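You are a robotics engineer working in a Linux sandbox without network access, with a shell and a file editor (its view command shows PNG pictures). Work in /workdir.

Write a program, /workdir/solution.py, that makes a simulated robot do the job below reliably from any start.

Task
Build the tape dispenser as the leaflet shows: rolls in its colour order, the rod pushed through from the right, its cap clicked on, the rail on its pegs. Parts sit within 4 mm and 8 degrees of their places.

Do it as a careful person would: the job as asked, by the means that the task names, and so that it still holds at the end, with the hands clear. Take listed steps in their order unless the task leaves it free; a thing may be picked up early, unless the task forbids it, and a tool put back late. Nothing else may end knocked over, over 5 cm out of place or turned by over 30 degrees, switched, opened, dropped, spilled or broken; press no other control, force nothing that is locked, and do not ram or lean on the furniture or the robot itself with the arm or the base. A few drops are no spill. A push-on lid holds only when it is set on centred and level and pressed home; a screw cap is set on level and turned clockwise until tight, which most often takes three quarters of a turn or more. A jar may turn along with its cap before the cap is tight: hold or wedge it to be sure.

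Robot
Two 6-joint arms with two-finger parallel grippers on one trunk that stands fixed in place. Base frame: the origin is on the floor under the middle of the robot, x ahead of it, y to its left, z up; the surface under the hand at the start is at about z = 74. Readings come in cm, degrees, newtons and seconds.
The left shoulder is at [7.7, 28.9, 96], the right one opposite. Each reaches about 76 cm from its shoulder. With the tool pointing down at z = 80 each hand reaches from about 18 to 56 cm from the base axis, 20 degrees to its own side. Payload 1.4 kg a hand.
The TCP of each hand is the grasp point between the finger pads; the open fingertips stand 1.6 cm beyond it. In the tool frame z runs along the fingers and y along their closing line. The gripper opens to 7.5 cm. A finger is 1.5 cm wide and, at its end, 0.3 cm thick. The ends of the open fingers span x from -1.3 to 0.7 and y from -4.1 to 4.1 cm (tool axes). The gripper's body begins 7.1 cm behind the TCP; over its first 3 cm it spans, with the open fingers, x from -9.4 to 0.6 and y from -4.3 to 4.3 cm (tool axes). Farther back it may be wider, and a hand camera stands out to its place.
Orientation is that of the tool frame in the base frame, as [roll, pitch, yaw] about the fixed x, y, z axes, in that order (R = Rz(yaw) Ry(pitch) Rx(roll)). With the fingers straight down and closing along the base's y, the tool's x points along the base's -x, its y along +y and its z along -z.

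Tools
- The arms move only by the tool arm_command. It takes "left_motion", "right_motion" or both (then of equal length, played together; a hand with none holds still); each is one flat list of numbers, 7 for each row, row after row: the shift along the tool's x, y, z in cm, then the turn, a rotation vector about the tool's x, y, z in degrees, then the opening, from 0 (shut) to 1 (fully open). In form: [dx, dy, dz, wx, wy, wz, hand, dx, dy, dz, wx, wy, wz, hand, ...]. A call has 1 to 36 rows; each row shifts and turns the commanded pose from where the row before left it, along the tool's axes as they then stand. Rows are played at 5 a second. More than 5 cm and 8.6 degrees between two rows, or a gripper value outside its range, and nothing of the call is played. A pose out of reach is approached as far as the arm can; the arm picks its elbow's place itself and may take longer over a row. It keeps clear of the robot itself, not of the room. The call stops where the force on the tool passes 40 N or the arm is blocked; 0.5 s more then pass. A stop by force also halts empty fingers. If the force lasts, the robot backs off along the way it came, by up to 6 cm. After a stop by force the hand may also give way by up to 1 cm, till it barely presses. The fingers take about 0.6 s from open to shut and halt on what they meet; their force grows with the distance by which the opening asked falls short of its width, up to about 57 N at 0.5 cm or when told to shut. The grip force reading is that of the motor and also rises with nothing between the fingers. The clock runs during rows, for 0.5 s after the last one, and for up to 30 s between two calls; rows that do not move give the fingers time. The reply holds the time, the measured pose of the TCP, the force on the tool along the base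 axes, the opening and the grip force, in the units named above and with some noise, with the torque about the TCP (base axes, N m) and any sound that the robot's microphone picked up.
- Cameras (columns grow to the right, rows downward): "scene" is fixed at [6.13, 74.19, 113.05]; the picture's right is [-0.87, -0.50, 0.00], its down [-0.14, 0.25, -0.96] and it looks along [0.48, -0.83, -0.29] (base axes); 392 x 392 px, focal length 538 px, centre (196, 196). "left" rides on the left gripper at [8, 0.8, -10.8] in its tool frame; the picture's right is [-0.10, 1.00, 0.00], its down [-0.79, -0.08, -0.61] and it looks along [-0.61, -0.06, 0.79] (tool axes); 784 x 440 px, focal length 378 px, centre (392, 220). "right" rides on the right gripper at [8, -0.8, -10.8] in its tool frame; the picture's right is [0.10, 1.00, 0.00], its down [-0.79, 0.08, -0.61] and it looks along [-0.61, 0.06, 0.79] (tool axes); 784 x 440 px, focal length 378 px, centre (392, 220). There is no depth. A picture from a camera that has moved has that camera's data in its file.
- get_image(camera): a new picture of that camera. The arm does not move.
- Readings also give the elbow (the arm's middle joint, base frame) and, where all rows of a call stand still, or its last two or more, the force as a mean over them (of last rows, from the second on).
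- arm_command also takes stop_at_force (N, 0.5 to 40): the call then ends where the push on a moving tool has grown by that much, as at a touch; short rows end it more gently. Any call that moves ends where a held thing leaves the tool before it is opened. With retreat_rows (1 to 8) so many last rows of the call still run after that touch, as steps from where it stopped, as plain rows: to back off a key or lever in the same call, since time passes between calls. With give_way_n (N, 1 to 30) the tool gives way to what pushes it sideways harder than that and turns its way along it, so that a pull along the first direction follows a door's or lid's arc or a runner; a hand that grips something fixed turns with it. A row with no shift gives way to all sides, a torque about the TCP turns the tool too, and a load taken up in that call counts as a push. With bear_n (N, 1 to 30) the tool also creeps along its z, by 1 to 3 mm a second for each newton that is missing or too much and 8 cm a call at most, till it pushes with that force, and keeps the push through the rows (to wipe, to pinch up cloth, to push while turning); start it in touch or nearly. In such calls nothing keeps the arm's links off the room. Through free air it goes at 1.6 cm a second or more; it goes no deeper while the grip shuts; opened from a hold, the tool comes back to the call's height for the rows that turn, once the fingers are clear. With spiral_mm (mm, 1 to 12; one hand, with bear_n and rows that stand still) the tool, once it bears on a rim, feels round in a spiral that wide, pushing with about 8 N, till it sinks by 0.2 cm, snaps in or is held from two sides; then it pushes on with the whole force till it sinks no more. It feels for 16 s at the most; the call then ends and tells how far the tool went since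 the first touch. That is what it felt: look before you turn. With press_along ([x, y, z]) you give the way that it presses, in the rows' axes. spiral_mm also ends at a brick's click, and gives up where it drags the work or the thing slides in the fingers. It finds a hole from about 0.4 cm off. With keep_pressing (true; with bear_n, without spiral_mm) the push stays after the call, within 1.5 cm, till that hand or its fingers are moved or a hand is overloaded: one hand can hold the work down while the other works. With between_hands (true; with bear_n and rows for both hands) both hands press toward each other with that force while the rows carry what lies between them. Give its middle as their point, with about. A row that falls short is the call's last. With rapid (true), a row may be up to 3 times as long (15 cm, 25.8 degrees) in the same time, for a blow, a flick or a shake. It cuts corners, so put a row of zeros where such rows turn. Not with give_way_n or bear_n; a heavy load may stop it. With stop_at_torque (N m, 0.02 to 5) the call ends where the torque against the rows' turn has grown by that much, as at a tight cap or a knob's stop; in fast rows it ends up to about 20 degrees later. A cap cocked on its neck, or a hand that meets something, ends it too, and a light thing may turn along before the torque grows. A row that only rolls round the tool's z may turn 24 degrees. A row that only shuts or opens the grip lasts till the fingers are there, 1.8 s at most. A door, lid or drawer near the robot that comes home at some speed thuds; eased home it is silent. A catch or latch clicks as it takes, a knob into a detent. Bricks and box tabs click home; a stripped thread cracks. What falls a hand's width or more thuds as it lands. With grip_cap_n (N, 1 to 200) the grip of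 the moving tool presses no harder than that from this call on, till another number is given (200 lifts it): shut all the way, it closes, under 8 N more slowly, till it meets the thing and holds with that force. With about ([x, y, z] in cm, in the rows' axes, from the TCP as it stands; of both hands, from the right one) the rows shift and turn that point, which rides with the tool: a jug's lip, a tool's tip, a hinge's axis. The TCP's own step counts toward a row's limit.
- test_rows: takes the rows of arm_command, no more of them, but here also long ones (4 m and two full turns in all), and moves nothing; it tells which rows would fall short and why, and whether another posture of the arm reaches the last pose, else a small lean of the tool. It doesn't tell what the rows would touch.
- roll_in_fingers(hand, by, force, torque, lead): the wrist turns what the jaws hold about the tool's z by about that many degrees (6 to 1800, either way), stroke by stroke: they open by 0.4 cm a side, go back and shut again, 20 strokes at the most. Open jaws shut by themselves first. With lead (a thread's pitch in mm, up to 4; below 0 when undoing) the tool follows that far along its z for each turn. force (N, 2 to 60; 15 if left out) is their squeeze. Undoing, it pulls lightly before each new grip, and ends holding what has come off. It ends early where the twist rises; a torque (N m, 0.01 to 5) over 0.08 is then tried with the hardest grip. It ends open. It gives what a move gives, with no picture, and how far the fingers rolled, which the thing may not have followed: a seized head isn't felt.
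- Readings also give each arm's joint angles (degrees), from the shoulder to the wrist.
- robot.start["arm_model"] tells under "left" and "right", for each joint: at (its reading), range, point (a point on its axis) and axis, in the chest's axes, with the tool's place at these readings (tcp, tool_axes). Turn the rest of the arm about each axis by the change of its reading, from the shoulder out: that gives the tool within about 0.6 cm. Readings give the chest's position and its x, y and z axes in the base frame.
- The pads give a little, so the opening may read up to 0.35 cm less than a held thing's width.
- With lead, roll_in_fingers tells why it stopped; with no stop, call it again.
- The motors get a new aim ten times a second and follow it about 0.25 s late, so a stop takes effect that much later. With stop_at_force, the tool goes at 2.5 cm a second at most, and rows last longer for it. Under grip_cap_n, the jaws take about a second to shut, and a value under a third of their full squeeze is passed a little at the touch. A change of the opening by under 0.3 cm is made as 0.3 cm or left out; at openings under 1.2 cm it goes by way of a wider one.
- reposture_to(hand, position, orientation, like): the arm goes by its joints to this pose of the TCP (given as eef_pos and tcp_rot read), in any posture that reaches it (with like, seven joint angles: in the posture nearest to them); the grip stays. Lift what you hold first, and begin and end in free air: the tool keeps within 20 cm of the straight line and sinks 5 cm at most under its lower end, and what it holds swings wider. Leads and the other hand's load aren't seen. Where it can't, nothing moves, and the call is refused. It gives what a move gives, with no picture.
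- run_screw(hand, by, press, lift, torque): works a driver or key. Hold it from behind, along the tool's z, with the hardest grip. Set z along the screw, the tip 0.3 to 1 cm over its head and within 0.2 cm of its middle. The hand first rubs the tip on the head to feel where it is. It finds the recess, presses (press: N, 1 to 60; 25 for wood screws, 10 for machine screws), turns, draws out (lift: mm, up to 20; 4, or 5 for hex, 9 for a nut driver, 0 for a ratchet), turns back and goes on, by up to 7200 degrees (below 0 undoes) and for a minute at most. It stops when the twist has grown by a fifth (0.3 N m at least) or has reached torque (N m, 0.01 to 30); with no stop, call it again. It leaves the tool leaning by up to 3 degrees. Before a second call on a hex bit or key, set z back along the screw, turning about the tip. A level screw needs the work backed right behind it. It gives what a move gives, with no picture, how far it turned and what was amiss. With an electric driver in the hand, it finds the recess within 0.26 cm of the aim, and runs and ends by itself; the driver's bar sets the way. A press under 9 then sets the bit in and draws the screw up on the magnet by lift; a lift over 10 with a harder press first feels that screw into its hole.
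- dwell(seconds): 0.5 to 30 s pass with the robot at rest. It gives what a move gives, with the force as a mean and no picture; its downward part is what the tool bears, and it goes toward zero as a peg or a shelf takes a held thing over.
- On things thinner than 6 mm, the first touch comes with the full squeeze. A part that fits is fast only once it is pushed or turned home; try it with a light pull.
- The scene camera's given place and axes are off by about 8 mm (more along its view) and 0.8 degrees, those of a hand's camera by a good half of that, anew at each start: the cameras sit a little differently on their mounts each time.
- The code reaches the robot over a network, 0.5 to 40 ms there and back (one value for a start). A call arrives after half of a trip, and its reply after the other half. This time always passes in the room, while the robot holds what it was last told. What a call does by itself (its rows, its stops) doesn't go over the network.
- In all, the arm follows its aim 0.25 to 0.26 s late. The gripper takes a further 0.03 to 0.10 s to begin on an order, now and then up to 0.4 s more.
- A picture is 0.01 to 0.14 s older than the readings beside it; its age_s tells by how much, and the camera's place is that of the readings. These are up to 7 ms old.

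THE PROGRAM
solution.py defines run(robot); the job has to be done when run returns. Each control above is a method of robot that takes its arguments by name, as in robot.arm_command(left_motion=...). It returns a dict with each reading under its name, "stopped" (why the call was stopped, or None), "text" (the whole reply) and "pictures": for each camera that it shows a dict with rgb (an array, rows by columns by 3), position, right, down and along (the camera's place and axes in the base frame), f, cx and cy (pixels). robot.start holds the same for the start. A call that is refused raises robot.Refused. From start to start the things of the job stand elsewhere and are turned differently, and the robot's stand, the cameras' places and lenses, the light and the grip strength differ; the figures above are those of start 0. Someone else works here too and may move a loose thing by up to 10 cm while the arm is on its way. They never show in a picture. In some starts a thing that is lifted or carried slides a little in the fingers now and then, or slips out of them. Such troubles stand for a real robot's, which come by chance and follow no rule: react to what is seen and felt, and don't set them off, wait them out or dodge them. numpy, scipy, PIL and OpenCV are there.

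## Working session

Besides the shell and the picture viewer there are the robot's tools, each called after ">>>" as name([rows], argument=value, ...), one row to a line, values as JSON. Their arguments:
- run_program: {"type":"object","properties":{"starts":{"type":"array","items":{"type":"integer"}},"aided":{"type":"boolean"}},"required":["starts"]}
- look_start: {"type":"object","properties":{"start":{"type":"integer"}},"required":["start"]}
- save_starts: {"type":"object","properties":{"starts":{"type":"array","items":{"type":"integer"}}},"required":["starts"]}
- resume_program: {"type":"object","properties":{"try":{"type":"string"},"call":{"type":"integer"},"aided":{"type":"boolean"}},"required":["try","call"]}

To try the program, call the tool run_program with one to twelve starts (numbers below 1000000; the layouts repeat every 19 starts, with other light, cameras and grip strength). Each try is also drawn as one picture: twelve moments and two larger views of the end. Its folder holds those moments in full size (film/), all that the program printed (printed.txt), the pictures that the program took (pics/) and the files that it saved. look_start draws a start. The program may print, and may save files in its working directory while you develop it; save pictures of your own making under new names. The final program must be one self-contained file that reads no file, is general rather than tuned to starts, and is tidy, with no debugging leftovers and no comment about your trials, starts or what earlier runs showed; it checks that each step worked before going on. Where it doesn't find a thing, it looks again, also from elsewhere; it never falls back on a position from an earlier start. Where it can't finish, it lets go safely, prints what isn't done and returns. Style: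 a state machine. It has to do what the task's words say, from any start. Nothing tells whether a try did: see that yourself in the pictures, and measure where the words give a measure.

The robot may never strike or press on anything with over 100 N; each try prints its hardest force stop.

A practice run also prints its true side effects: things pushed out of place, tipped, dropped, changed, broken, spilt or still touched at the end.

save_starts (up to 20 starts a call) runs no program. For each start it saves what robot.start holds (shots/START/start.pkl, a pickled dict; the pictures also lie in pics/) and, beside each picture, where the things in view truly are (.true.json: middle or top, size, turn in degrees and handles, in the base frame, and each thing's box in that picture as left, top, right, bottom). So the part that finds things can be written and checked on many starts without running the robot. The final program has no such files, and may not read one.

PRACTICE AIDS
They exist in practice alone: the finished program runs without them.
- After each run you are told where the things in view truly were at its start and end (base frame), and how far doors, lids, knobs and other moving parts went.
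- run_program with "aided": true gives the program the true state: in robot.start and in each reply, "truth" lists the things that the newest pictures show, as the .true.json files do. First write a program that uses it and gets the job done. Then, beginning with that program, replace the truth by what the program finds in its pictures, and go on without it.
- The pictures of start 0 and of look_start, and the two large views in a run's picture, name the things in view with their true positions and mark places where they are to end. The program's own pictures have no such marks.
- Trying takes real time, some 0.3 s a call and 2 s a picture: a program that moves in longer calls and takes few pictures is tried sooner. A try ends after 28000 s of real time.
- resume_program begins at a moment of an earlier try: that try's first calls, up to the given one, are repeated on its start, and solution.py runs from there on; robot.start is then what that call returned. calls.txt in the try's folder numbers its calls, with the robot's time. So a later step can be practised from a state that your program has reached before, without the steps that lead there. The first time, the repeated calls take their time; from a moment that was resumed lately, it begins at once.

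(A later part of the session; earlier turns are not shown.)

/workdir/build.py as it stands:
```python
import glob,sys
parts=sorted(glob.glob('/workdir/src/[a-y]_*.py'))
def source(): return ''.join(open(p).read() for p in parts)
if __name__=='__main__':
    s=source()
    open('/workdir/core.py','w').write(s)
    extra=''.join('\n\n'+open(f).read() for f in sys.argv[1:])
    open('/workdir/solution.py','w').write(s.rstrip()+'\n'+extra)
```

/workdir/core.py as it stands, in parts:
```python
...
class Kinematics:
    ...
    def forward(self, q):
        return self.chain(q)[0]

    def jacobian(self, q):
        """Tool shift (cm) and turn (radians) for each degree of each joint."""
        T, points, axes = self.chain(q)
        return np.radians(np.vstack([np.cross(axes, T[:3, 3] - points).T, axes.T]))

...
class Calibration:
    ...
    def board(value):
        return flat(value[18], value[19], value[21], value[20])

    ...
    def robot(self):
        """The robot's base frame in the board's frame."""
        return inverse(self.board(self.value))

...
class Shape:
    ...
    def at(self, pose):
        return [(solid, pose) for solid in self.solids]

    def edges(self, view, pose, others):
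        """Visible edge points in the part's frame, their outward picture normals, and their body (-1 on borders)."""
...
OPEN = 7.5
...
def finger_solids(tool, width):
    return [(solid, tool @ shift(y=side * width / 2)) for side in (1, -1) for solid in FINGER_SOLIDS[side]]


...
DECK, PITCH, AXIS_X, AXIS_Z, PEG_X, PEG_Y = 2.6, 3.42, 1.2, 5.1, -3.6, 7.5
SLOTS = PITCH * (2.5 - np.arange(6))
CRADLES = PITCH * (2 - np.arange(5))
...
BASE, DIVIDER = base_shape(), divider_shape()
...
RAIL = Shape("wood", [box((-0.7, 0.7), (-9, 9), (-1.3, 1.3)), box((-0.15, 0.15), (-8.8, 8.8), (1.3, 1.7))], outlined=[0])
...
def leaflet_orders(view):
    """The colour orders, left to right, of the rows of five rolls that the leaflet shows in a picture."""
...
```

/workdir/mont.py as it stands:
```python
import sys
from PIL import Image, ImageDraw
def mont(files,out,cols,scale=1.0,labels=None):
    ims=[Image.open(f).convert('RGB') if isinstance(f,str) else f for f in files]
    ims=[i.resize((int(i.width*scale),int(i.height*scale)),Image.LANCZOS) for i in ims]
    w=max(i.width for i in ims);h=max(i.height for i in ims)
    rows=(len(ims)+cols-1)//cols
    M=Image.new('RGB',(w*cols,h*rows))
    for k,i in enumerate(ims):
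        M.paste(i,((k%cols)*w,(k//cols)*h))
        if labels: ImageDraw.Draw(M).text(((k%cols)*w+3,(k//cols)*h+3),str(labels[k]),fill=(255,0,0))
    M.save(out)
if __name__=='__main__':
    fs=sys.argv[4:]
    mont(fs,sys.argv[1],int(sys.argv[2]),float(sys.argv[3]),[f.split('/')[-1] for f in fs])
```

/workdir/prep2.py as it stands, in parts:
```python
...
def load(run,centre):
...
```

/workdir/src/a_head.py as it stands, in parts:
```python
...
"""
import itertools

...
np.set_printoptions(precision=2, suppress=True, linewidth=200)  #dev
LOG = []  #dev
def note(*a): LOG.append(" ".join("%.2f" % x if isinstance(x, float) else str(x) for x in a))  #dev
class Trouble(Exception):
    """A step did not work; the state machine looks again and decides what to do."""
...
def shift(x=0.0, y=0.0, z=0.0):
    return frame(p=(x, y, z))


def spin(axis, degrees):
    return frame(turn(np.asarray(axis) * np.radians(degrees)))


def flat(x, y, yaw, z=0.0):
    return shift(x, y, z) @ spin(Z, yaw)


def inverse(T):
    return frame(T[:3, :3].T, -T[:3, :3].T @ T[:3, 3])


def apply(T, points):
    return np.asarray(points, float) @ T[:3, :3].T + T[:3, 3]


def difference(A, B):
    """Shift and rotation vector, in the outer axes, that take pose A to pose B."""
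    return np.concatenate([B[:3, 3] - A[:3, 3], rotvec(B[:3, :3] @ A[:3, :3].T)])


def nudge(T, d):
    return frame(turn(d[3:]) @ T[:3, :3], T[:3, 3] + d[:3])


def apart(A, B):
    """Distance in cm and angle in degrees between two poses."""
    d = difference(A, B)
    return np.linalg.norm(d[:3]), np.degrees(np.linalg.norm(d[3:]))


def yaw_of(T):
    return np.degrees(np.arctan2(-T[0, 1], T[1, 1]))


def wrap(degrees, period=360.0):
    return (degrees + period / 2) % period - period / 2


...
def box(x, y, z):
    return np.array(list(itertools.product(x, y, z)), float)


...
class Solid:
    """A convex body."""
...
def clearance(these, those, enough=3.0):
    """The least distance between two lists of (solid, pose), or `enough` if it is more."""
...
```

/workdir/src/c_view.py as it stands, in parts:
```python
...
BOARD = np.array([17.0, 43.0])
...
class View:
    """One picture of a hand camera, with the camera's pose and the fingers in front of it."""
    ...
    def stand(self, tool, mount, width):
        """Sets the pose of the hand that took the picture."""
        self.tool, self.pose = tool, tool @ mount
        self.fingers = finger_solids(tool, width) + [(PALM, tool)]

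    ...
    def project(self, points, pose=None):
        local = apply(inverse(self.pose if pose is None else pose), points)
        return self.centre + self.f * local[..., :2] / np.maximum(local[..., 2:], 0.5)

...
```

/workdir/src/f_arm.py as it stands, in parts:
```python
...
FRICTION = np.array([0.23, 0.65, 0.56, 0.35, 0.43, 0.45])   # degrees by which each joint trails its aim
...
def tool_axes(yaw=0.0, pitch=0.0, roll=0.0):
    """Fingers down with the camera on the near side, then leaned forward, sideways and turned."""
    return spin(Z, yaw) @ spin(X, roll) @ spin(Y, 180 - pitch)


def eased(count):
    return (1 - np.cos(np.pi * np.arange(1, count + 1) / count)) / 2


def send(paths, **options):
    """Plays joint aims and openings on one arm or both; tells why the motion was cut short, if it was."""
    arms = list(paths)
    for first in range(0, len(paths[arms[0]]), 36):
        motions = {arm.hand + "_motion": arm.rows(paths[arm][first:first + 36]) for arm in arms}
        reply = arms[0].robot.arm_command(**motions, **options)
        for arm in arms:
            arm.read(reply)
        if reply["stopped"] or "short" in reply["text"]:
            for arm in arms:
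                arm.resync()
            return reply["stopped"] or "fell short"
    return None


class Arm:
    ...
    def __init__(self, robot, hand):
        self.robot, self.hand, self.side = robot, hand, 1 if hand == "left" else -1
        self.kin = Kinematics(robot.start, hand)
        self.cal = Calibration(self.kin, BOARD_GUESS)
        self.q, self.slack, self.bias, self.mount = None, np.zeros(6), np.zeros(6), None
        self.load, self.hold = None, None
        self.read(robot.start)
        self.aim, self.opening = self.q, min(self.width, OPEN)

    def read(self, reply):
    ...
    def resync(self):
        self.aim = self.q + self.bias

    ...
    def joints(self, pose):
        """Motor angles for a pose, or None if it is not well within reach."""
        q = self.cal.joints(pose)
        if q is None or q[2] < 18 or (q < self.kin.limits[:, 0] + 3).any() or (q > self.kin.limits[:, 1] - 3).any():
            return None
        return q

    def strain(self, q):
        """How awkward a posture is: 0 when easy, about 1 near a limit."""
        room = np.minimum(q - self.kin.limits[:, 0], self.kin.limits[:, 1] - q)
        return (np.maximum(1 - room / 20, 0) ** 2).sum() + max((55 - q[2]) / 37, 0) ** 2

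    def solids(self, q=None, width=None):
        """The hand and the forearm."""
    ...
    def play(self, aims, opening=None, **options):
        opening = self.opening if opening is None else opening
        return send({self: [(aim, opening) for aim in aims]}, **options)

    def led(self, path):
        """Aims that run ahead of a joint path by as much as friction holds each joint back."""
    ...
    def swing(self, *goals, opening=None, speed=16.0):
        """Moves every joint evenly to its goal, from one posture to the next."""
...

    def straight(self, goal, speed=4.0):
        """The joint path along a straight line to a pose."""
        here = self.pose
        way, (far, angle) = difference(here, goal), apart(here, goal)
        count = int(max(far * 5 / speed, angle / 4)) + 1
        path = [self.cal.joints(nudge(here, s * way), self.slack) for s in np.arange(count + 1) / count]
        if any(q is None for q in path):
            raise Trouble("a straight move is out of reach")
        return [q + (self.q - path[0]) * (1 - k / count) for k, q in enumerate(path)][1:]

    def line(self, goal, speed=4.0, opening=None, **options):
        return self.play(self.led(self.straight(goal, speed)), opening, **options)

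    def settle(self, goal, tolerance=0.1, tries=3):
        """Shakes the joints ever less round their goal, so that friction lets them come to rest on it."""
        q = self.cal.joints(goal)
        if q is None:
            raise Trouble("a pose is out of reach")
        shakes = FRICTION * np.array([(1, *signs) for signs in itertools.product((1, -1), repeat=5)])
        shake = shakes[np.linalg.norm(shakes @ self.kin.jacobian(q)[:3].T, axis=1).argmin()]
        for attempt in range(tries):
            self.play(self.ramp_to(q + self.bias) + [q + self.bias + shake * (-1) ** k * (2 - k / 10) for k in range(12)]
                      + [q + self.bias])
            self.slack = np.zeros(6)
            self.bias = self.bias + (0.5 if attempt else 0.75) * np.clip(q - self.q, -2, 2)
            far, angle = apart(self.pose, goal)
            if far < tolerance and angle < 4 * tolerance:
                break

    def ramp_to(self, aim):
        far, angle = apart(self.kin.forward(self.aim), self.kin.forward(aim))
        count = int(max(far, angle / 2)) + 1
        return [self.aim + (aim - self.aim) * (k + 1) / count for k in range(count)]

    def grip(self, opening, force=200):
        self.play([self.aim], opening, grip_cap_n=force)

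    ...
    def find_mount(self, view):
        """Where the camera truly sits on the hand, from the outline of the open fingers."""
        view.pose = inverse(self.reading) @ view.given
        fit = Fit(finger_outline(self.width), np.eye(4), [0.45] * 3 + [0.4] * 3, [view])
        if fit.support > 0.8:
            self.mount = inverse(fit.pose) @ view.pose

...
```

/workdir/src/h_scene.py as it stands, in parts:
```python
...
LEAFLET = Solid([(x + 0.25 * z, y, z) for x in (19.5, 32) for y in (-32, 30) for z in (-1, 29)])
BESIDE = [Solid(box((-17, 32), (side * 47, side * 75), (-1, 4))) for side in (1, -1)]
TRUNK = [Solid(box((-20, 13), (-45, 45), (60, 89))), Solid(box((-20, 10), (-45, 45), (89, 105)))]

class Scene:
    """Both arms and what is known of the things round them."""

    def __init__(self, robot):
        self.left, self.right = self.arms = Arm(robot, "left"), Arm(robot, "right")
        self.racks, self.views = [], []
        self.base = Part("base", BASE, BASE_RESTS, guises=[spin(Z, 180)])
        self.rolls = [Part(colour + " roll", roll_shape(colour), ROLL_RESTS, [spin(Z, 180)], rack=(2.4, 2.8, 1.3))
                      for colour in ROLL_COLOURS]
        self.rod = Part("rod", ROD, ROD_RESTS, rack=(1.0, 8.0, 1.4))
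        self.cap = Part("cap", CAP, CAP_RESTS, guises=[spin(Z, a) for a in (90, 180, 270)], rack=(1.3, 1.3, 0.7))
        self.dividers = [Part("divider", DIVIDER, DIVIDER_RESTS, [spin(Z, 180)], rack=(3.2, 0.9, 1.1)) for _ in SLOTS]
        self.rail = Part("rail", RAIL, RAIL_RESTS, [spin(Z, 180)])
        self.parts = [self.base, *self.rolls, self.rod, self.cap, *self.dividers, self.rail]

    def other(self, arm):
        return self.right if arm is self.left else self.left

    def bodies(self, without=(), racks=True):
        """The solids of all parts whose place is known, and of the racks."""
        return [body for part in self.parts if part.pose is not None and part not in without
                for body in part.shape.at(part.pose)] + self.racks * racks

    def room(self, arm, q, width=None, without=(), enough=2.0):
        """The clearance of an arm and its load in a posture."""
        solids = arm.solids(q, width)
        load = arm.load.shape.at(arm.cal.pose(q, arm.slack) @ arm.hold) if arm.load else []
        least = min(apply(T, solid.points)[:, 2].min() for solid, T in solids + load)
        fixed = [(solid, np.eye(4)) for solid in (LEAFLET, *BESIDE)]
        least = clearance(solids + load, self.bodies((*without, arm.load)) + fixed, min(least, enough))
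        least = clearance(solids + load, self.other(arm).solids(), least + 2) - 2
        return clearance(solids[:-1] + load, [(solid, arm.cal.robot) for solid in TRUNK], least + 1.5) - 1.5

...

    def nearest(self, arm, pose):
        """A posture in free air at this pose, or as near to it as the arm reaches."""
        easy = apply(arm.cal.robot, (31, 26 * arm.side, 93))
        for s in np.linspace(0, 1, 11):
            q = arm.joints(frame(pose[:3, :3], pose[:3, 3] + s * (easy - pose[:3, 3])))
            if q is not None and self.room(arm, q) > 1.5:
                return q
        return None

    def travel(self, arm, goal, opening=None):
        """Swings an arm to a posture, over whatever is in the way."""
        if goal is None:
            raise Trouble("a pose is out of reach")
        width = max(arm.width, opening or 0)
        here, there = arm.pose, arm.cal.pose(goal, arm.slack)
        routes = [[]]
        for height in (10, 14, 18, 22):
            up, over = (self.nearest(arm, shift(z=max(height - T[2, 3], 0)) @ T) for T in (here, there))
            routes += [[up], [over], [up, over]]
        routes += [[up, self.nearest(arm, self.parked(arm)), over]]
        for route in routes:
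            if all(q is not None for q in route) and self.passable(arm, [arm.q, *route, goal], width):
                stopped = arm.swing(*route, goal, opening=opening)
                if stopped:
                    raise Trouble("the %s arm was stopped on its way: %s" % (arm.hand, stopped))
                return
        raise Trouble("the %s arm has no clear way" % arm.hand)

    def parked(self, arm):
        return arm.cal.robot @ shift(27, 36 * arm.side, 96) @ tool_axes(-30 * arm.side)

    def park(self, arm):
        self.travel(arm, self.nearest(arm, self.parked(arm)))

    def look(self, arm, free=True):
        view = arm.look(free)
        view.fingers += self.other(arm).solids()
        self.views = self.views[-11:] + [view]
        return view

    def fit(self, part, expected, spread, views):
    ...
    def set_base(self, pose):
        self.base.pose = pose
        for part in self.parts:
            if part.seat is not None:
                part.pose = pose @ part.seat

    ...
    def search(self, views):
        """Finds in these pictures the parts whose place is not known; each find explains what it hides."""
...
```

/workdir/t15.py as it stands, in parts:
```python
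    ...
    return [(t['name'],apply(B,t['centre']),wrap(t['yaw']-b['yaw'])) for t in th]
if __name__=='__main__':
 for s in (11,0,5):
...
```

```bash
cd /workdir && python3 - <<'EOF'
s=open('src/h_scene.py').read()
old=s[s.index('    def room(self'):s.index('    def nearest(self')]
new='''    def room(self, arm, q, width=None, load=None, alone=False, enough=2.0):
        """The clearance of an arm in a posture, with its load or with a given (part, hold)."""
        part, hold = load or (arm.load, arm.hold)
        *hand, forearm = arm.solids(q, width)
        hand += part.shape.at(arm.cal.pose(q, arm.slack) @ hold) if part else []
        fixed = [(solid, np.eye(4)) for solid in (LEAFLET, *BESIDE)]
        least = clearance(hand + [forearm], self.bodies([part]) + fixed, min(lowest(hand), enough))
        if not alone:
            least = clearance(hand + [forearm], self.other(arm).solids(), least + 2) - 2
        return clearance(hand, [(solid, arm.cal.robot) for solid in TRUNK], least + 1.5) - 1.5

    def height(self, arm, q):
        """How far the fingers or their load are over the mat."""
        tool = arm.cal.pose(q, arm.slack)
        return lowest(finger_solids(tool, arm.width) + (arm.load.shape.at(tool @ arm.hold) if arm.load else []))

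    def passable(self, arm, route, width):
        """Whether the swings from posture to posture keep clear, and high except near their two ends."""
        ends = [(arm.kin.forward(q)[:3, 3], self.room(arm, q, width), self.height(arm, q)) for q in (route[0], route[-1])]
        for a, b in zip(route, route[1:]):
            far, angle = apart(arm.kin.forward(a), arm.kin.forward(b))
            for s in np.linspace(0, 1, int(far / 1.5 + angle / 6) + 3)[1:]:
                q, need, high = a + s * (b - a), 1.5, 9.5
                for tip, room, height in ends:
                    away = arm.kin.forward(q)[:3, 3] - tip
                    need = min(need, room - 0.25 + 0.15 * np.linalg.norm(away))
                    high = min(high, height - 2.5 + np.linalg.norm(away[:2]))
                if self.height(arm, q) < high or self.room(arm, q, width, enough=need + 0.1) < need:
                    return False
        return True

'''
s=s.replace(old,new)
s=s.replace('''class Scene:''','''def lowest(bodies):
    return min(apply(T, solid.points)[:, 2].min() for solid, T in bodies)


def highest(bodies):
    return max(apply(T, solid.points)[:, 2].max() for solid, T in bodies)


class Scene:''')
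s=s.replace('''        for height in (10, 14, 18, 22):
            up, over = (self.nearest(arm, shift(z=max(height - T[2, 3], 0)) @ T) for T in (here, there))
            routes += [[up], [over], [up, over]]
''','''        for height in (10.5, 14, 18):
            up, over = (self.nearest(arm, shift(z=max(height - self.height(arm, q), 0)) @ T)
                        for q, T in ((arm.q, here), (goal, there)))
            routes += [[up], [over], [up, over]]
''')
s=s.replace('''    def park(self, arm):
        self.travel(arm, self.nearest(arm, self.parked(arm)))
''','''    def park(self, arm):
        q = self.nearest(arm, self.parked(arm))
        if q is None or np.abs(q - arm.q).max() > 5:
            self.travel(arm, q)

    def spot(self, x, y, yaw=0.0):
        """A pose on the mat, given by its place before the robot."""
        return flat(*apply(self.left.cal.robot, (x, y, 0))[:2], yaw)
''')
s=s.replace("        self.racks, self.views = [], []\n","        self.racks = []\n").replace("        self.views = self.views[-11:] + [view]\n","        KEEP.append(dict(jpg=cv2.imencode('.png', view.raw.astype(np.uint8))[1], f=view.f, pose=view.pose, fixed=view.fixed, tool=view.tool, width=arm.width, hand=arm.hand, parts=[p.pose for p in self.parts]))  #dev\n        note('look', len(KEEP) - 1, arm.hand, view.fixed, arm.cal.rest[:3], arm.reply['time'])  #dev\n")
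open('src/h_scene.py','w').write(s)
s=open('src/a_head.py').read()
s=s.replace("LOG = []  #dev","LOG, KEEP = [], []  #dev").replace("import itertools","import collections\nimport itertools")
open('src/a_head.py','w').write(s)
s=open('src/f_arm.py').read()
old=s[s.index('    def straight('):s.index('    def line(')]
new='''    def through(self, poses):
        """The joint path through poses, of which the first is about the present one."""
        path = [self.cal.joints(pose, self.slack) for pose in poses]
        if any(q is None for q in path):
            raise Trouble("a move is out of reach")
        return [q + (self.q - path[0]) * s for q, s in zip(path, np.linspace(1, 0, len(path)))][1:]

    def straight(self, goal, speed=4.0):
        here = self.pose
        way, (far, angle) = difference(here, goal), apart(here, goal)
        return self.through([nudge(here, s * way) for s in np.linspace(0, 1, int(max(far * 5 / speed, angle / 4)) + 2)])

'''
s=s.replace(old,new)
open('src/f_arm.py','w').write(s)
EOF
cat > src/i_hands.py <<'EOF'
# ---------------------------------------------------------------- handling parts

Grasp = collections.namedtuple("Grasp", "cost arm tool width opening")


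def pinch(point, bite, yaw, pitch, roll=0.0):
    """The tool's pose with the middle of its pads, so far behind the fingertips, at a point."""
    return shift(*point) @ spin(Y, -roll) @ tool_axes(yaw, pitch) @ shift(0.48 * bite, 0, bite - 1.6)


class Hands(Scene):
    """Taking, carrying and setting down."""

    def effort(self, grasp, pose):
        q = grasp.arm.joints(pose @ grasp.tool)
        high = grasp.arm.joints(shift(z=4) @ pose @ grasp.tool)
        return np.inf if q is None or high is None else grasp.arm.strain(q) + grasp.arm.strain(high)

    def fits_round(self, grasp, pose):
        """Whether the open hand has room round a part that lies at this pose."""
        q = grasp.arm.joints(pose @ grasp.tool)
        return self.room(grasp.arm, q, grasp.opening, alone=True, enough=0.5) > 0.08

    def choose(self, part, grasps, goals):
        """The easiest grasp that serves where the part lies and at all the goals."""
        later = [grasp.cost + sum(self.effort(grasp, goal) for goal in goals) for grasp in grasps]
        options = [(cost + self.effort(grasp, part.pose @ twin), grasp, part.pose @ twin)
                   for cost, grasp in zip(later, grasps) if cost < np.inf for twin in part.twins]
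        for cost, grasp, pose in sorted(options, key=lambda option: option[0]):
            if cost < np.inf and self.fits_round(grasp, pose):
                part.pose = pose
                note("chose", part.name, grasp.arm.hand, cost, grasp.cost)  #dev
                return grasp
        raise Trouble("no hand can take the %s as it lies" % part.name)

    def relocate(self, part, views):
        """Corrects the pose of a part that is about where it was thought to be."""
        fit = self.fit(part, part.pose, part.spread, views)
        note("relocate", part.name, difference(part.pose, fit.pose) * [1, 1, 1, 57, 57, 57], fit.support, fit.count)  #dev
        if fit.support < 0.5:
            raise Trouble("the %s is not where it was" % part.name)
        if part is self.base:
            self.set_base(fit.pose)
        part.pose = fit.pose

    def take(self, part, grasp, force, lift):
        arm = grasp.arm
        self.park(self.other(arm))
        rise = shift(z=highest(part.shape.at(part.pose)) + 1.5 - lowest(finger_solids(part.pose @ grasp.tool, 0)))
        for _ in range(3):
            self.travel(arm, arm.joints(rise @ part.pose @ grasp.tool), grasp.opening)
            self.relocate(part, [self.look(arm)])
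            if apart(arm.pose, rise @ part.pose @ grasp.tool)[0] < 2:
                break
        tool = part.pose @ grasp.tool
        arm.settle(rise @ tool, 0.2)
        arm.line(tool)
        miss = difference(tool, arm.pose)
        note("at grasp", miss * [1, 1, 1, 57, 57, 57])  #dev
        if np.linalg.norm(miss[:3]) > 0.5:
            arm.line(rise @ tool)
            raise Trouble("the fingers did not get round the %s" % part.name)
        arm.grip(0, force)
        arm.load, arm.hold, arm.grasp = part, inverse(grasp.tool), grasp
        note("gripped", arm.width, arm.squeeze, difference(tool, arm.pose) * [1, 1, 1, 57, 57, 57])  #dev
        self.check_grip(arm)
        arm.line(shift(z=lift) @ tool)
        note("lifted", arm.width, difference(shift(z=lift) @ tool, arm.pose) * [1, 1, 1, 57, 57, 57], arm.reply[arm.hand + "_wrist_force"])  #dev
        self.check_grip(arm)

    def check_grip(self, arm):
        arm.load.pose = arm.pose @ arm.hold
        if not -0.55 < arm.width - arm.grasp.width < 0.35:
            raise Trouble("the %s is not in the fingers" % arm.load.name)

    def let_go(self, arm, rise):
        """Opens the fingers a little and draws the hand up."""
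        arm.load.pose = arm.pose @ arm.hold
        arm.resync()
        arm.grip(arm.grasp.opening)
        arm.load = None
        arm.line(shift(z=rise) @ arm.pose)

    def sight_load(self, arm, view):
        """Corrects how the load sits in the fingers."""
        fit = self.fit(arm.load, view.tool @ arm.hold, (0.25, 0.3, 0.3, 4, 2, 2), [view])
        note("hold", difference(view.tool @ arm.hold, fit.pose) * [1, 1, 1, 57, 57, 57], fit.support, fit.count, fit.error)  #dev
        if fit.support < 0.5:
            raise Trouble("the %s does not show in the fingers" % arm.load.name)
        arm.hold, arm.load.pose = inverse(view.tool) @ fit.pose, fit.pose

    def poise(self, arm, seat, points, tolerance):
        """Brings the load by eye to a pose on the base, until these points of it are right across the way in."""
        for _ in range(6):
            self.check_grip(arm)
            view = self.look(arm)
            self.sight_load(arm, view)
            self.relocate(self.base, [view])
            miss = apply(inverse(seat) @ inverse(self.base.pose) @ arm.load.pose, points) - points
            note("poise", miss.ravel())  #dev
            if (np.abs(miss) < tolerance).all():
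                return
            arm.settle(self.base.pose @ seat @ inverse(arm.hold), 0.06)
        raise Trouble("the %s cannot be held steady over its place" % arm.load.name)

    def carriage(self, part, grasp, goal):
        """The lowest clear way of a part to a goal on the mat, as a list of its poses."""
        arm, way = grasp.arm, goal[:3, 3] - part.pose[:3, 3]
        short = wrap(yaw_of(goal @ inverse(part.pose)))
        for height, angle in itertools.product((1.8, 3.0, 4.6, 6.2, 9.0), (short, short - np.copysign(360, short))):
            steps = np.r_[0, eased(int(max(np.linalg.norm(way) / 1.2, abs(angle) / 4)) + 3)]
            poses = [nudge(part.pose, np.r_[s * way + height * Z, np.radians(s * angle) * Z]) for s in steps]
            path = [arm.joints(pose @ grasp.tool) for pose in poses]
            if all(q is not None for q in path) and np.abs(np.diff(path, axis=0)).max() < 15 and all(
                    self.room(arm, q, grasp.width, (part, inverse(grasp.tool)), True, 1.1) > 1 for q in path[::2]):
                return poses
        return None

    def free_spots(self, part, xs, ys, yaws, gap):
        rest = part.rests[0][0]
        poses = [self.spot(x, y, yaw) @ rest for x, y, yaw in itertools.product(xs, ys, yaws)]
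        others = self.bodies([part]) + [(LEAFLET, np.eye(4))]
        return [pose for pose in poses if (np.abs(apply(pose, part.shape.points)[:, :2]) < BOARD + 0.5).all()
                and clearance(part.shape.at(pose)[:1], others, gap) >= gap]

    def convey(self, part, grasps, goals, force):
        """Carries a part to the cheapest (cost, pose) goal, or to a stop from where another grasp gets there."""
        def efforts(pose):
            return np.array([grasp.cost / 2 + self.effort(grasp, pose) for grasp in grasps])

        def stops():
            onward = np.min([cost for cost, _ in ends], axis=0)
            for pose in self.free_spots(part, range(28, 46, 3), range(-10, 20, 4), range(0, 360, 30), 1.2):
                there = efforts(pose)
                yield there + (there + onward).min() + 0.03 * apart(pose, goals[0][1])[0], pose

        here, ends = efforts(part.pose), [(cost + efforts(pose), pose) for cost, pose in goals]
        for targets in (ends, stops()):
            options = [(cost, grasp, pose) for costs, pose in targets for cost, grasp in zip(here + costs, grasps) if cost < np.inf]
            for cost, grasp, goal in sorted(options, key=lambda option: option[0])[:25]:
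                poses = self.fits_round(grasp, part.pose) and self.carriage(part, grasp, goal)
                if poses:
                    note("convey", part.name, grasp.arm.hand, cost, grasp.cost, grasp.width, goal[:3, 3], yaw_of(goal), poses[0][2, 3])  #dev
                    return self.carry(part, grasp, poses, goal, force)
        raise Trouble("there is no way to carry the %s" % part.name)

    def carry(self, part, grasp, poses, goal, force):
        arm = grasp.arm
        self.take(part, grasp, force, poses[0][2, 3] - part.pose[2, 3])
        arm.play(arm.led(arm.through([pose @ grasp.tool for pose in poses])))
        self.check_grip(arm)
        arm.line(shift(z=-0.2) @ goal @ grasp.tool)
        note("down", difference(goal @ grasp.tool, arm.pose) * [1, 1, 1, 57, 57, 57])  #dev
        self.let_go(arm, 4)
        part.pose = goal
        self.relocate(part, [self.look(arm)])


EOF
cat > src/j_job.py <<'EOF'
# ---------------------------------------------------------------- the job

class Job(Hands):
    """One method for each state."""

    def __init__(self, robot):
        super().__init__(robot)
        self.start, self.order = robot.start, None

    def get_bearings(self):
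        """Ties both hand cameras to the board."""
        for arm in self.arms:
            arm.find_mount(View(self.start["pictures"][arm.hand]))
        self.lookouts = []
        for arm in self.arms:
            for x, y, yaw, pitch in ((26, 26, 0, -5), (27, 34, 0, -5), (27, 18, 10, 0), (32, 38, 0, 0), (30, 42, -20, 0)):
                pose = shift(x, y * arm.side, 99) @ tool_axes(yaw * arm.side, pitch)
                arm.swing(arm.kin.inverse(pose), opening=0 if arm.mount is not None else OPEN)
                view = self.look(arm)
                if view.fixed:
                    self.lookouts.append(view)
                    break
            else:
                raise Trouble("the %s camera does not find the board" % arm.hand)

    def survey(self):
        views, self.lookouts = self.lookouts, []
        for arm in self.arms:
            for x, y, yaw, pitch in ((32, 42, -90, -5), (33, 18, -90, 0), (25, 8, -15, 0)):
                pose = shift(self.spot(x, 0)[0, 3], y * arm.side, 20) @ tool_axes(yaw * arm.side, pitch)
                self.travel(arm, self.nearest(arm, pose), 0)
                views.append(self.look(arm))
            self.park(arm)
        views = [view for view in views if view.fixed]
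        self.search(views)
        for part in self.parts:
            if part.pose is None:
                raise Trouble("the %s is not to be seen" % part.name)
            if part.rack:
                x, y, z = part.rack
                self.racks.append((Solid(box((-x, x), (-y, y), (0, z))), flat(*part.pose[:2, 3], yaw_of(part.pose))))
        readings = collections.Counter(order for view in views for order in leaflet_orders(view))
        note(readings)  #dev
        self.order = readings.most_common(1)[0][0]

    def site_cost(self, pose):
        """How ill a place suits the work on the base."""
        x, y, _ = apply(inverse(self.left.cal.robot), pose[:3, 3])
        block = BASE.at(pose)[:1]
        room = clearance(block, self.bodies([self.base, self.rail]), 2.5)
        blocked = clearance(block, RAIL.at(self.rail.pose)) < 2.5
        return ((x - 32) / 4) ** 2 + ((y - 1) / 3) ** 2 + (yaw_of(pose) / 4) ** 2 + (2.5 - room) ** 3 + 1.5 * blocked

    def place_base(self):
        """Brings the base square before the robot with its pegs in front; tells whether it is there."""
        sites = [self.spot(x, y) for x in range(28, 40) for y in range(-4, 8)]
        costs = [self.site_cost(site) for site in sites]
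        site = sites[np.argmin(costs)]
        good = self.site_cost(self.base.pose) < min(costs) + 1.2
        block = BASE.at(self.base.pose if good else site)[:1]
        note("site", site[:3, 3], min(costs), self.site_cost(self.base.pose))  #dev
        if clearance(block, RAIL.at(self.rail.pose)) < (1.8 if good else 2.5):
            spots = self.free_spots(self.rail, range(22, 46, 2), range(-30, 40, 4), (0, 180), 3.5)
            goals = [(0.03 * sum(apart(pose, self.rail.pose) * np.array([1, 0.1])) + 0.1 * max(pose[0, 3] - site[0, 3], 0), pose)
                     for pose in spots if clearance(block, RAIL.at(pose), 4) >= 3.5]
            self.convey(self.rail, self.rail_grasps(), sorted(goals, key=lambda goal: goal[0])[:30], 30)
        elif not good:
            self.convey(self.base, self.base_grasps(), [(0, site)], 200)
        else:
            return True

    def base_grasps(self):
        across = [Grasp(abs(y) / 3 + pitch / 60, arm, pinch((AXIS_X, y, DECK + 0.45), 0, yaw, pitch), 4.94, 6.6)
                  for arm in self.arms for y in CRADLES[1:4] for yaw in (90, -90) for pitch in (0, 20, 35)]
        along = [Grasp(1.5 + pitch / 60, arm, pinch((-0.4, 0, DECK + 0.45), 0, yaw, pitch), 2.5, 3.0)
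                 for arm in self.arms for yaw in (0, 180) for pitch in (0, 20, 35)]
        return across + along

    def rail_grasps(self):
        return [Grasp(abs(pitch - 10) / 60, arm, pinch((0, 0, 0.0), 0, yaw, pitch), 1.4, 3.2)
                for arm in self.arms for yaw in (90, -90) for pitch in (-10, 10, 30)]

    def set_divider(self):
        slot = min(y for y in SLOTS if not any(d.seat is not None and abs(d.seat[1, 3] - y) < 1 for d in self.dividers))
        part = min((d for d in self.dividers if d.seat is None), key=lambda d: d.pose[1, 3])
        seat = shift(AXIS_X, slot, AXIS_Z)
        over = shift(z=2.9) @ seat
        grasps = [Grasp(abs(pitch - 20) / 30, self.left, pinch((0, 0, 0.5), 0, -90, pitch), 5.6, 7.0) for pitch in (5, 20)]
        grasp = self.choose(part, grasps, [self.base.pose @ seat])
        arm = grasp.arm
        self.take(part, grasp, 30, 2.5)
        self.travel(arm, arm.joints(self.base.pose @ shift(z=1.0) @ over @ grasp.tool))
        self.poise(arm, over, box((-2.8, 2.8), (0,), (-3.7, 0)), (0.08, 0.06, 0.3))
        goal = self.base.pose @ seat @ inverse(arm.hold)
        arm.line(shift(z=-0.15) @ goal, 2.5)
        note("inserted", difference(goal, arm.pose) * [1, 1, 1, 57, 57, 57], arm.reply[arm.hand + "_wrist_force"])  #dev
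        self.let_go(arm, 5)
        view = self.look(arm)
        self.relocate(self.base, [view])
        fit = self.fit(part, self.base.pose @ seat, (0.1, 0.2, 0.6, 4, 2, 2), [view])
        note("seated", difference(self.base.pose @ seat, fit.pose) * [1, 1, 1, 57, 57, 57], fit.support)  #dev
        part.pose, part.seat = fit.pose, inverse(self.base.pose) @ fit.pose


EOF
sed -i 's/self.load, self.hold = None, None/self.load, self.hold, self.grasp = None, None, None/' src/f_arm.py
cat > x4.py <<'EOF'
import pickle,traceback
def run(robot):
    J=Job(robot)
    try:
        J.get_bearings();J.survey()
        for k in range(5):
            if J.place_base(): break
        for k in range(2): J.set_divider()
    except Exception: print(traceback.format_exc()[-600:])
    open('log.txt','w').write('\n'.join(LOG));pickle.dump(KEEP,open('keep.pkl','wb'))
EOF
python3 build.py x4.py && python3 -c "import solution"
```

```text
(no output)
```

>>> run_program(starts=[8])

```text
start 8: the program ran to its end; ended at 91 s after 32 calls; force stops 0; side effects: none; picture: runs/013_start8/film.png
truly, at the start (base frame, cm): dispenser base middle [34.9, 4.6, 76.8], turned 97.0 degrees; divider middle [39.3, 38.8, 78.5], turned -88.0 degrees; divider middle [39.4, 34.8, 78.5], turned -88.0 degrees; divider middle [39.5, 30.8, 78.5], turned -88.0 degrees; divider middle [39.6, 26.8, 78.5], turned -88.0 degrees; divider middle [39.7, 22.8, 78.5], turned -88.0 degrees; divider middle [39.8, 18.8, 78.5], turned -88.0 degrees; washi tape middle [27.5, -27.2, 77.2], turned -177.0 degrees; washi tape middle [27.8, -38.4, 77.2], turned -177.0 degrees; washi tape middle [27.2, -16.0, 77.2], turned -177.0 degrees; washi tape middle [27.7, -32.8, 77.2], turned -177.0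 degrees; washi tape middle [27.4, -21.6, 77.2], turned -177.0 degrees; dispenser rod middle [45.5, -26.2, 76.2], turned -90.0 degrees; front rail middle [21.7, 11.1, 76.3], turned 61.0 degrees; end cap middle [26.7, 22.5, 76.2], turned -88.0 degrees; blue project board middle [32.3, 0.1, 75.1], turned -88.0 degrees
truly, at the end (base frame, cm): dispenser base middle [29.9, -3.6, 76.8], turned -23.0 degrees; divider middle [39.3, 38.7, 78.5], turned -89.0 degrees; divider middle [39.4, 34.7, 78.5], turned -89.0 degrees; divider middle [39.5, 30.7, 78.5], turned -89.0 degrees; divider middle [39.6, 26.7, 78.5], turned -89.0 degrees; divider middle [39.7, 22.7, 78.5], turned -89.0 degrees; divider middle [39.8, 18.7, 78.5], turned -89.0 degrees; washi tape middle [27.4, -27.3, 77.2], turned 1.0 degrees; washi tape middle [27.7, -38.5, 77.2], turned 1.0 degrees; washi tape middle [27.2, -16.1, 77.2], turned 2.0 degrees; washi tape middle [27.6, -32.9, 77.2], turned 2.0 degrees; washi tape middle [27.3, -21.7, 77.2], turned 2.0 degrees; dispenser rod middle [45.4, -26.3, 76.2], turned 1.0 degrees; front rail middle [21.7, 11.1, 76.3], turned 61.0 degrees; end cap middle [26.7, 22.4, 76.2], turned -93.0 degrees; blue project board middle [32.2, 0.0, 75.1], turned -89.0 degrees
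lution.py", line 1395, in convey
    return self.carry(part, grasp, poses, goal, force)
           ~~~~~~~~~~^^^^^^^^^^^^^^^^^^^^^^^^^^^^^^^^^
  File "solution.py", line 1400, in carry
    self.take(part, grasp, force, poses[0][2, 3] - part.pose[2, 3])
    ~~~~~~~~~^^^^^^^^^^^^^^^^^^^^^^^^^^^^^^^^^^^^^^^^^^^^^^^^^^^^^^
  File "solution.py", line 1303, in take
    self.relocate(part, [self.look(arm)])
    ~~~~~~~~~~~~~^^^^^^^^^^^^^^^^^^^^^^^^
  File "solution.py", line 1292, in relocate
    raise Trouble("the %s is not where it was" % part.name)
<run_path>.Trouble: the base is not where it was
```

```bash
cd /workdir && grep -v found runs/013_start8/log.txt; cat > kv.py <<'EOF'
from dbg import *
import sys,glob
class R: start=pickle.load(open('/workdir/shots/0/start.pkl','rb'))
def keep(run):
    d=glob.glob('/workdir/runs/%s*'%run)[0];return pickle.load(open(d+'/keep.pkl','rb'))
def kview(k):
    v=View(dict(rgb=cv2.imdecode(k['jpg'],1),f=k['f'],cx=392,cy=220,right=[1,0,0],down=[0,1,0],along=[0,0,1],position=[0,0,0]))
    v.stand(k['tool'],inverse(k['tool'])@k['pose'],k['width']);v.fixed=k['fixed'];return v
def scene(k):
    S=Scene(R)
    for p,T in zip(S.parts,k['parts']): p.pose=T
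    return S
def draw(k,zoom=1,crop=None,S=None):
    v=kview(k);S=S or scene(k)
    im=cv2.resize(v.raw.astype(np.uint8),None,fx=zoom,fy=zoom,interpolation=cv2.INTER_CUBIC)
    for p in S.parts:
        if p.pose is None: continue
        pts,n,o=p.shape.edges(v,p.pose,S.bodies([p]))
        for q in v.project(apply(p.pose,pts))[::2 if zoom<2 else 1]: cv2.circle(im,(int(round((q[0]*zoom-.5)*16)),int(round((q[1]*zoom-.5)*16))),12,(0,255,0),-1,cv2.LINE_AA,4)
    if crop: im=im[int(crop[1]*zoom):int(crop[3]*zoom),int(crop[0]*zoom):int(crop[2]*zoom)]
    return Image.fromarray(im)
if __name__=='__main__':
    K=keep(sys.argv[1]);raw='raw' in sys.argv;idx=[int(a) for a in sys.argv[4:] if a!='raw']
    mont([Image.fromarray(kview(K[i]).raw.astype(np.uint8)) if raw else draw(K[i]) for i in idx],'/workdir/v/a.png',int(sys.argv[2]),float(sys.argv[3]),idx)
EOF
python3 kv.py 013_start8 2 0.85 8 9 10
```

```text
look 0 left True [0.03 0.   0.01] 2.00
look 1 right True [ 0.01 -0.   -0.  ] 4.70
look 2 left True [-0.03 -0.04 -0.01] 9.90
look 3 left True [0.05 0.03 0.05] 13.60
look 4 left True [ 0.04  0.06 -0.05] 18.00
look 5 right True [-0.08  0.03 -0.04] 27.50
look 6 right True [ 0.04 -0.03  0.  ] 31.00
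look 7 right True [ 0.01  0.01 -0.04] 35.30
Counter({('pink', 'yellow', 'green', 'blue', 'purple'): 5})
site [0.99 1.08 0.  ] 0.00 1912.97
convey base right 0.04 0.00 4.94 [0.02 2.1  0.  ] 60.00 1.80
look 8 right True [ 0.04 -0.   -0.03] 59.20
relocate base [-0.05  0.07  0.    0.    0.   -0.07] 0.96 214
at grasp [ 0.05  0.09  0.34  0.45 -0.25  0.01]
gripped 4.54 51.80 [-0.01  0.01  0.2   0.2  -0.12 -0.2 ]
lifted 4.54 [-0.4  -0.47 -1.4  -0.98  0.88 -0.13] [-1.6, -2.0, -7.4]
down [-0.54 -0.21 -0.28 -1.28  0.77  0.55]
look 9 right True [ 0.14 -0.08  0.02] 77.70
relocate base [-0.13 -0.83  0.    0.    0.    2.38] 0.99 212
site [0.99 1.08 0.  ] 0.00 243.37
convey base left 0.00 0.00 4.94 [0.99 1.08 0.  ] -0.00 1.80
look 10 left True [ 0.03  0.04 -0.01] 90.80
relocate base [-0.22 -0.51  0.    0.    0.    2.68] 0.27 208
```

View /workdir/v/a.png

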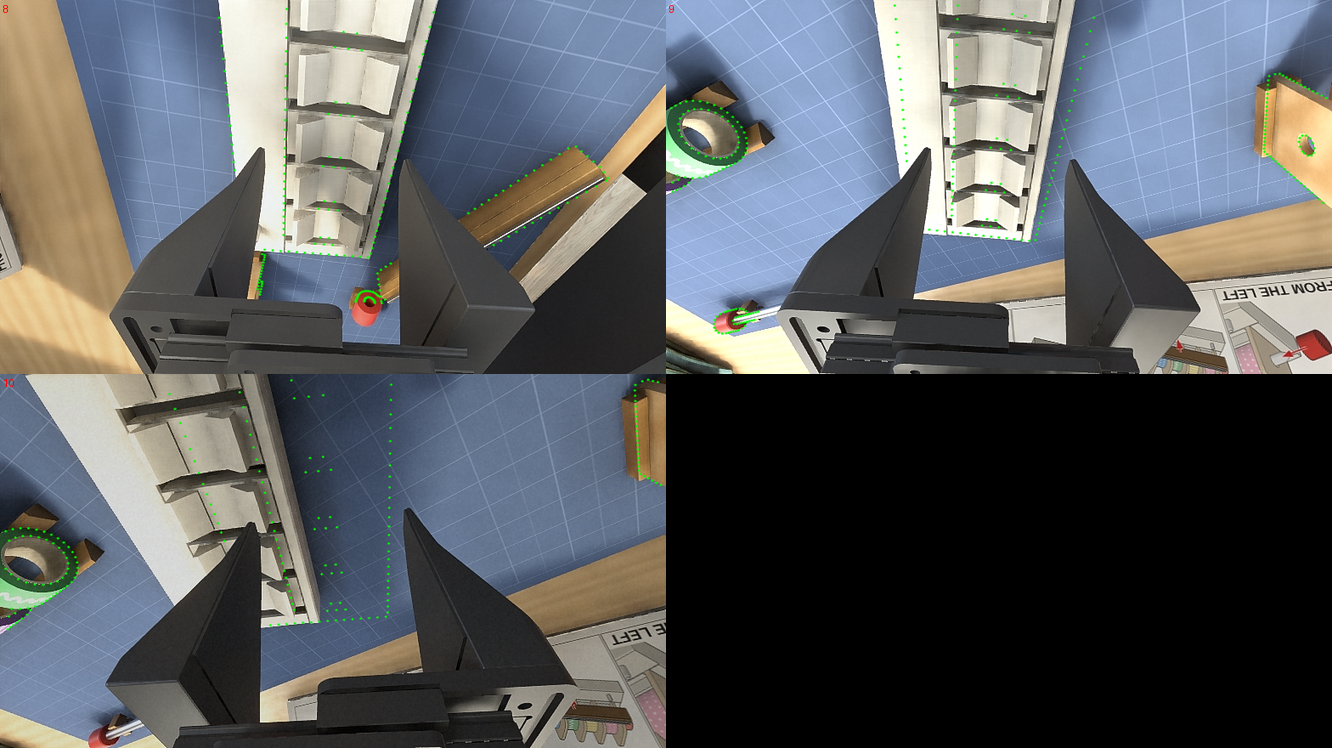

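```bash
cd /workdir && tail -n 14 runs/013_start8/calls.txt | cut -c1-200; ls runs/013_start8/film; cat runs/013_start8/printed.txt | head -5 | cut -c1-300
```

```text
19 59.2 s arm_command
20 59.2 s get_image
21 62.7 s arm_command
22 64.0 s arm_command
23 65.4 s arm_command
24 66.3 s arm_command
25 73.7 s arm_command
26 74.4 s arm_command
27 76.2 s arm_command
28 77.7 s arm_command
29 77.7 s get_image
30 84.4 s arm_command
31 90.8 s arm_command
32 90.8 s get_image
00_0s.png
01_10s.png
02_18s.png
03_28s.png
04_35s.png
05_59s.png
06_59s.png
07_65s.png
08_74s.png
09_84s.png
10_91s.png
11_91s.png
lution.py", line 1395, in convey
    return self.carry(part, grasp, poses, goal, force)
           ~~~~~~~~~~^^^^^^^^^^^^^^^^^^^^^^^^^^^^^^^^^
  File "solution.py", line 1400, in carry
    self.take(part, grasp, force, poses[0][2, 3] - part.pose[2, 3])
```

View /workdir/runs/013_start8/film.png

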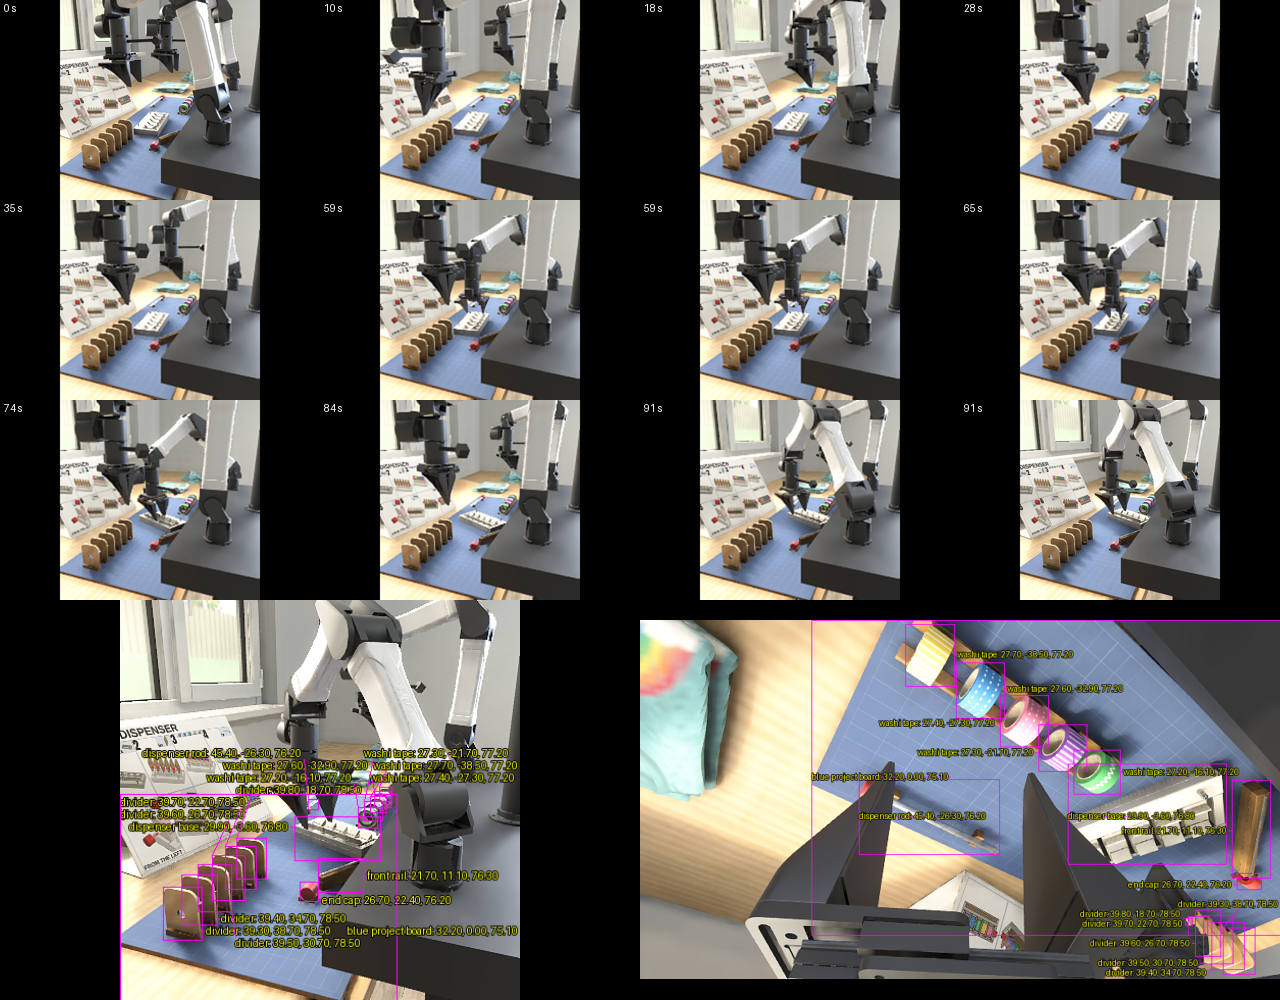

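```bash
cd /workdir && python3 - <<'EOF'
from mont import *
ims=[Image.open('runs/013_start8/film/%s.png'%n).crop((100,170,330,330)).resize((460,320),Image.BICUBIC) for n in('08_74s','09_84s','10_91s')]
mont(ims,'v/a.png',3,1)
EOF
```

```text
(no output)
```

View /workdir/v/a.png

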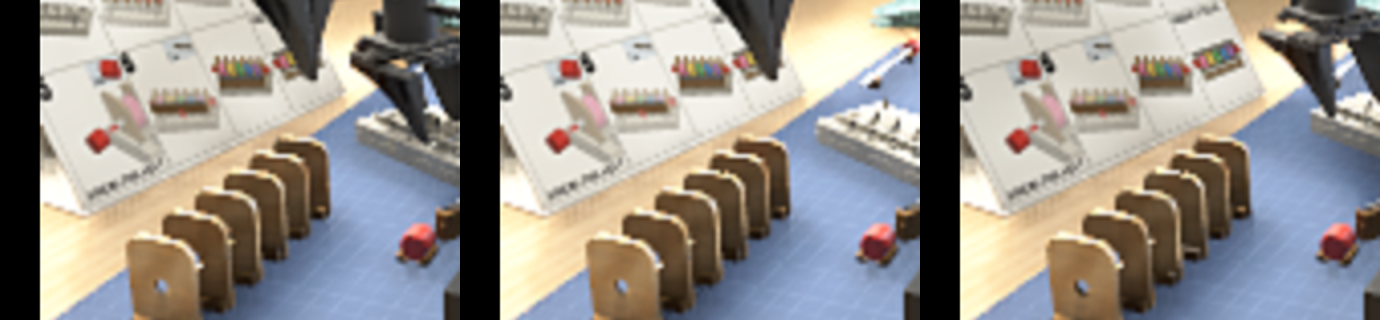

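```bash
cd /workdir && python3 - <<'EOF'
s=open('src/f_arm.py').read()
s=s.replace('''        if reply["stopped"] or "short" in reply["text"]:''','''        for arm in arms: TRACE.append(dict(hand=arm.hand, aims=np.array([p[0] for p in paths[arm][first:first + 36]]), q=arm.q, bias=arm.bias, f=reply[arm.hand + "_wrist_force"], t=reply[arm.hand + "_ft_torque"], load=arm.load and arm.load.name, time=reply["time"], text=reply["text"], J=arm.kin.jacobian(arm.q)))  #dev
        if reply["stopped"] or "short" in reply["text"]:
            note("STOP", reply["stopped"], reply["text"][:200])  #dev''')
s=s.replace('''    def settle(self''','''    def trim(self, goal, tolerance=0.15):
        """Makes up for what friction or a load has kept the hand from a goal."""
        for _ in range(3):
            if apart(self.pose, goal)[0] < tolerance:
                return
            step = self.straight(goal)[-1] - self.q
            lead = np.clip((self.aim - self.bias - self.q) / FRICTION, -1, 1)
            self.play(self.ramp_to(self.aim + step + FRICTION * (np.sign(step) - lead) * (np.abs(step) > 0.06)))

    def settle(self''')
open('src/f_arm.py','w').write(s)
s=open('src/a_head.py').read()
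s=s.replace("LOG, KEEP = [], []","LOG, KEEP, TRACE = [], [], []")
open('src/a_head.py','w').write(s)
s=open('src/i_hands.py').read()
s=s.replace('''        if fit.support < 0.5:
            raise Trouble("the %s is not where it was" % part.name)
        if part is self.base:
            self.set_base(fit.pose)
        part.pose = fit.pose
''','''        if fit.support < 0.5:
            raise Trouble("the %s is not where it was" % part.name)
        if part is self.base:
            self.set_base(fit.pose)
        part.pose = fit.pose
''')
s=s.replace('''        arm.line(tool)
        miss''','''        arm.line(tool)
        note("line", difference(tool, arm.pose) * [1, 1, 1, 57, 57, 57])  #dev
        arm.trim(tool)
        miss''')
s=s.replace('''        arm.line(shift(z=lift) @ tool)
''','''        arm.line(shift(z=lift) @ tool)
        arm.bear(shift(z=lift) @ tool)
''')
s=s.replace('''        arm.line(shift(z=-0.2) @ goal @ grasp.tool)
''','''        arm.bear(poses[-1] @ grasp.tool)
        arm.line(goal @ grasp.tool)
        arm.unburden()
''')
s=s.replace("(1.8, 3.0, 4.6, 6.2, 9.0)","(2.2, 3.2, 4.8, 6.4, 9.2)").replace("True, 1.1) > 1 for","True, 1.4) > 1.3 for")
open('src/i_hands.py','w').write(s)
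s=open('src/f_arm.py').read()
s=s.replace('''    def settle(self''','''    def bear(self, goal):
        """Aims higher by as much as a heavy load drags the hand from its goal."""
        if apart(self.pose, goal)[0] > 0.6:
            sag = self.straight(goal)[-1] - self.q
            self.bias, self.burden = self.bias + sag, self.burden + sag
            self.play(self.ramp_to(self.aim + sag))

    def unburden(self):
        self.bias, self.burden = self.bias - self.burden, np.zeros(6)
        self.play(self.ramp_to(self.q + self.bias))

    def settle(self''')
s=s.replace("self.q, self.slack, self.bias, self.mount = None, np.zeros(6), np.zeros(6), None","self.q, self.mount = None, None\n        self.slack, self.bias, self.burden = np.zeros((3, 6))")
open('src/f_arm.py','w').write(s)
s=open('src/j_job.py').read()
old=s[s.index('    def survey(self):'):s.index('    def site_cost')]
new='''    def survey(self):
        views, self.lookouts = self.lookouts, []
        for arm in self.arms:
            self.park(arm)
        for arm in self.arms:
            for x, y, yaw, pitch in ((26, 26, 0, -5), (32, 42, -90, -5), (33, 18, -90, 0), (25, 8, -15, 0))[bool(self.order is None):]:
                pose = shift(self.spot(x, 0)[0, 3], y * arm.side, 20) @ tool_axes(yaw * arm.side, pitch)
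                self.travel(arm, self.nearest(arm, pose), 0)
                views.append(self.look(arm))
            self.park(arm)
        views = [view for view in views if view.fixed]
        for part in self.parts:
            if part.pose is not None and part.seat is None:
                try:
                    self.relocate(part, views)
                except Trouble:
                    part.pose = None
        self.search(views)
        for part in self.parts:
            if part.pose is None:
                raise Trouble("the %s is not to be seen" % part.name)
            if part.rack and self.order is None:
                x, y, z = part.rack
                self.racks.append((Solid(box((-x, x), (-y, y), (0, z))), flat(*part.pose[:2, 3], yaw_of(part.pose))))
        readings = collections.Counter(order for view in views for order in leaflet_orders(view))
        note(readings)  #dev
        self.order = self.order or readings.most_common(1)[0][0]

'''
s=s.replace(old,new)
open('src/j_job.py','w').write(s)
EOF
cat > x4.py <<'EOF'
import pickle,traceback
def run(robot):
    J=Job(robot)
    try:
        J.get_bearings();J.survey()
        for k in range(6):
            try:
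                if J.place_base(): break
            except Trouble as e:
                note('TROUBLE',e);J.survey()
        for k in range(3): J.set_divider()
    except Exception: print(traceback.format_exc()[-400:])
    open('log.txt','w').write('\n'.join(LOG));pickle.dump(KEEP,open('keep.pkl','wb'));pickle.dump(TRACE,open('trace.pkl','wb'))
EOF
python3 build.py x4.py && python3 -c "import solution"
```

```text
(no output)
```

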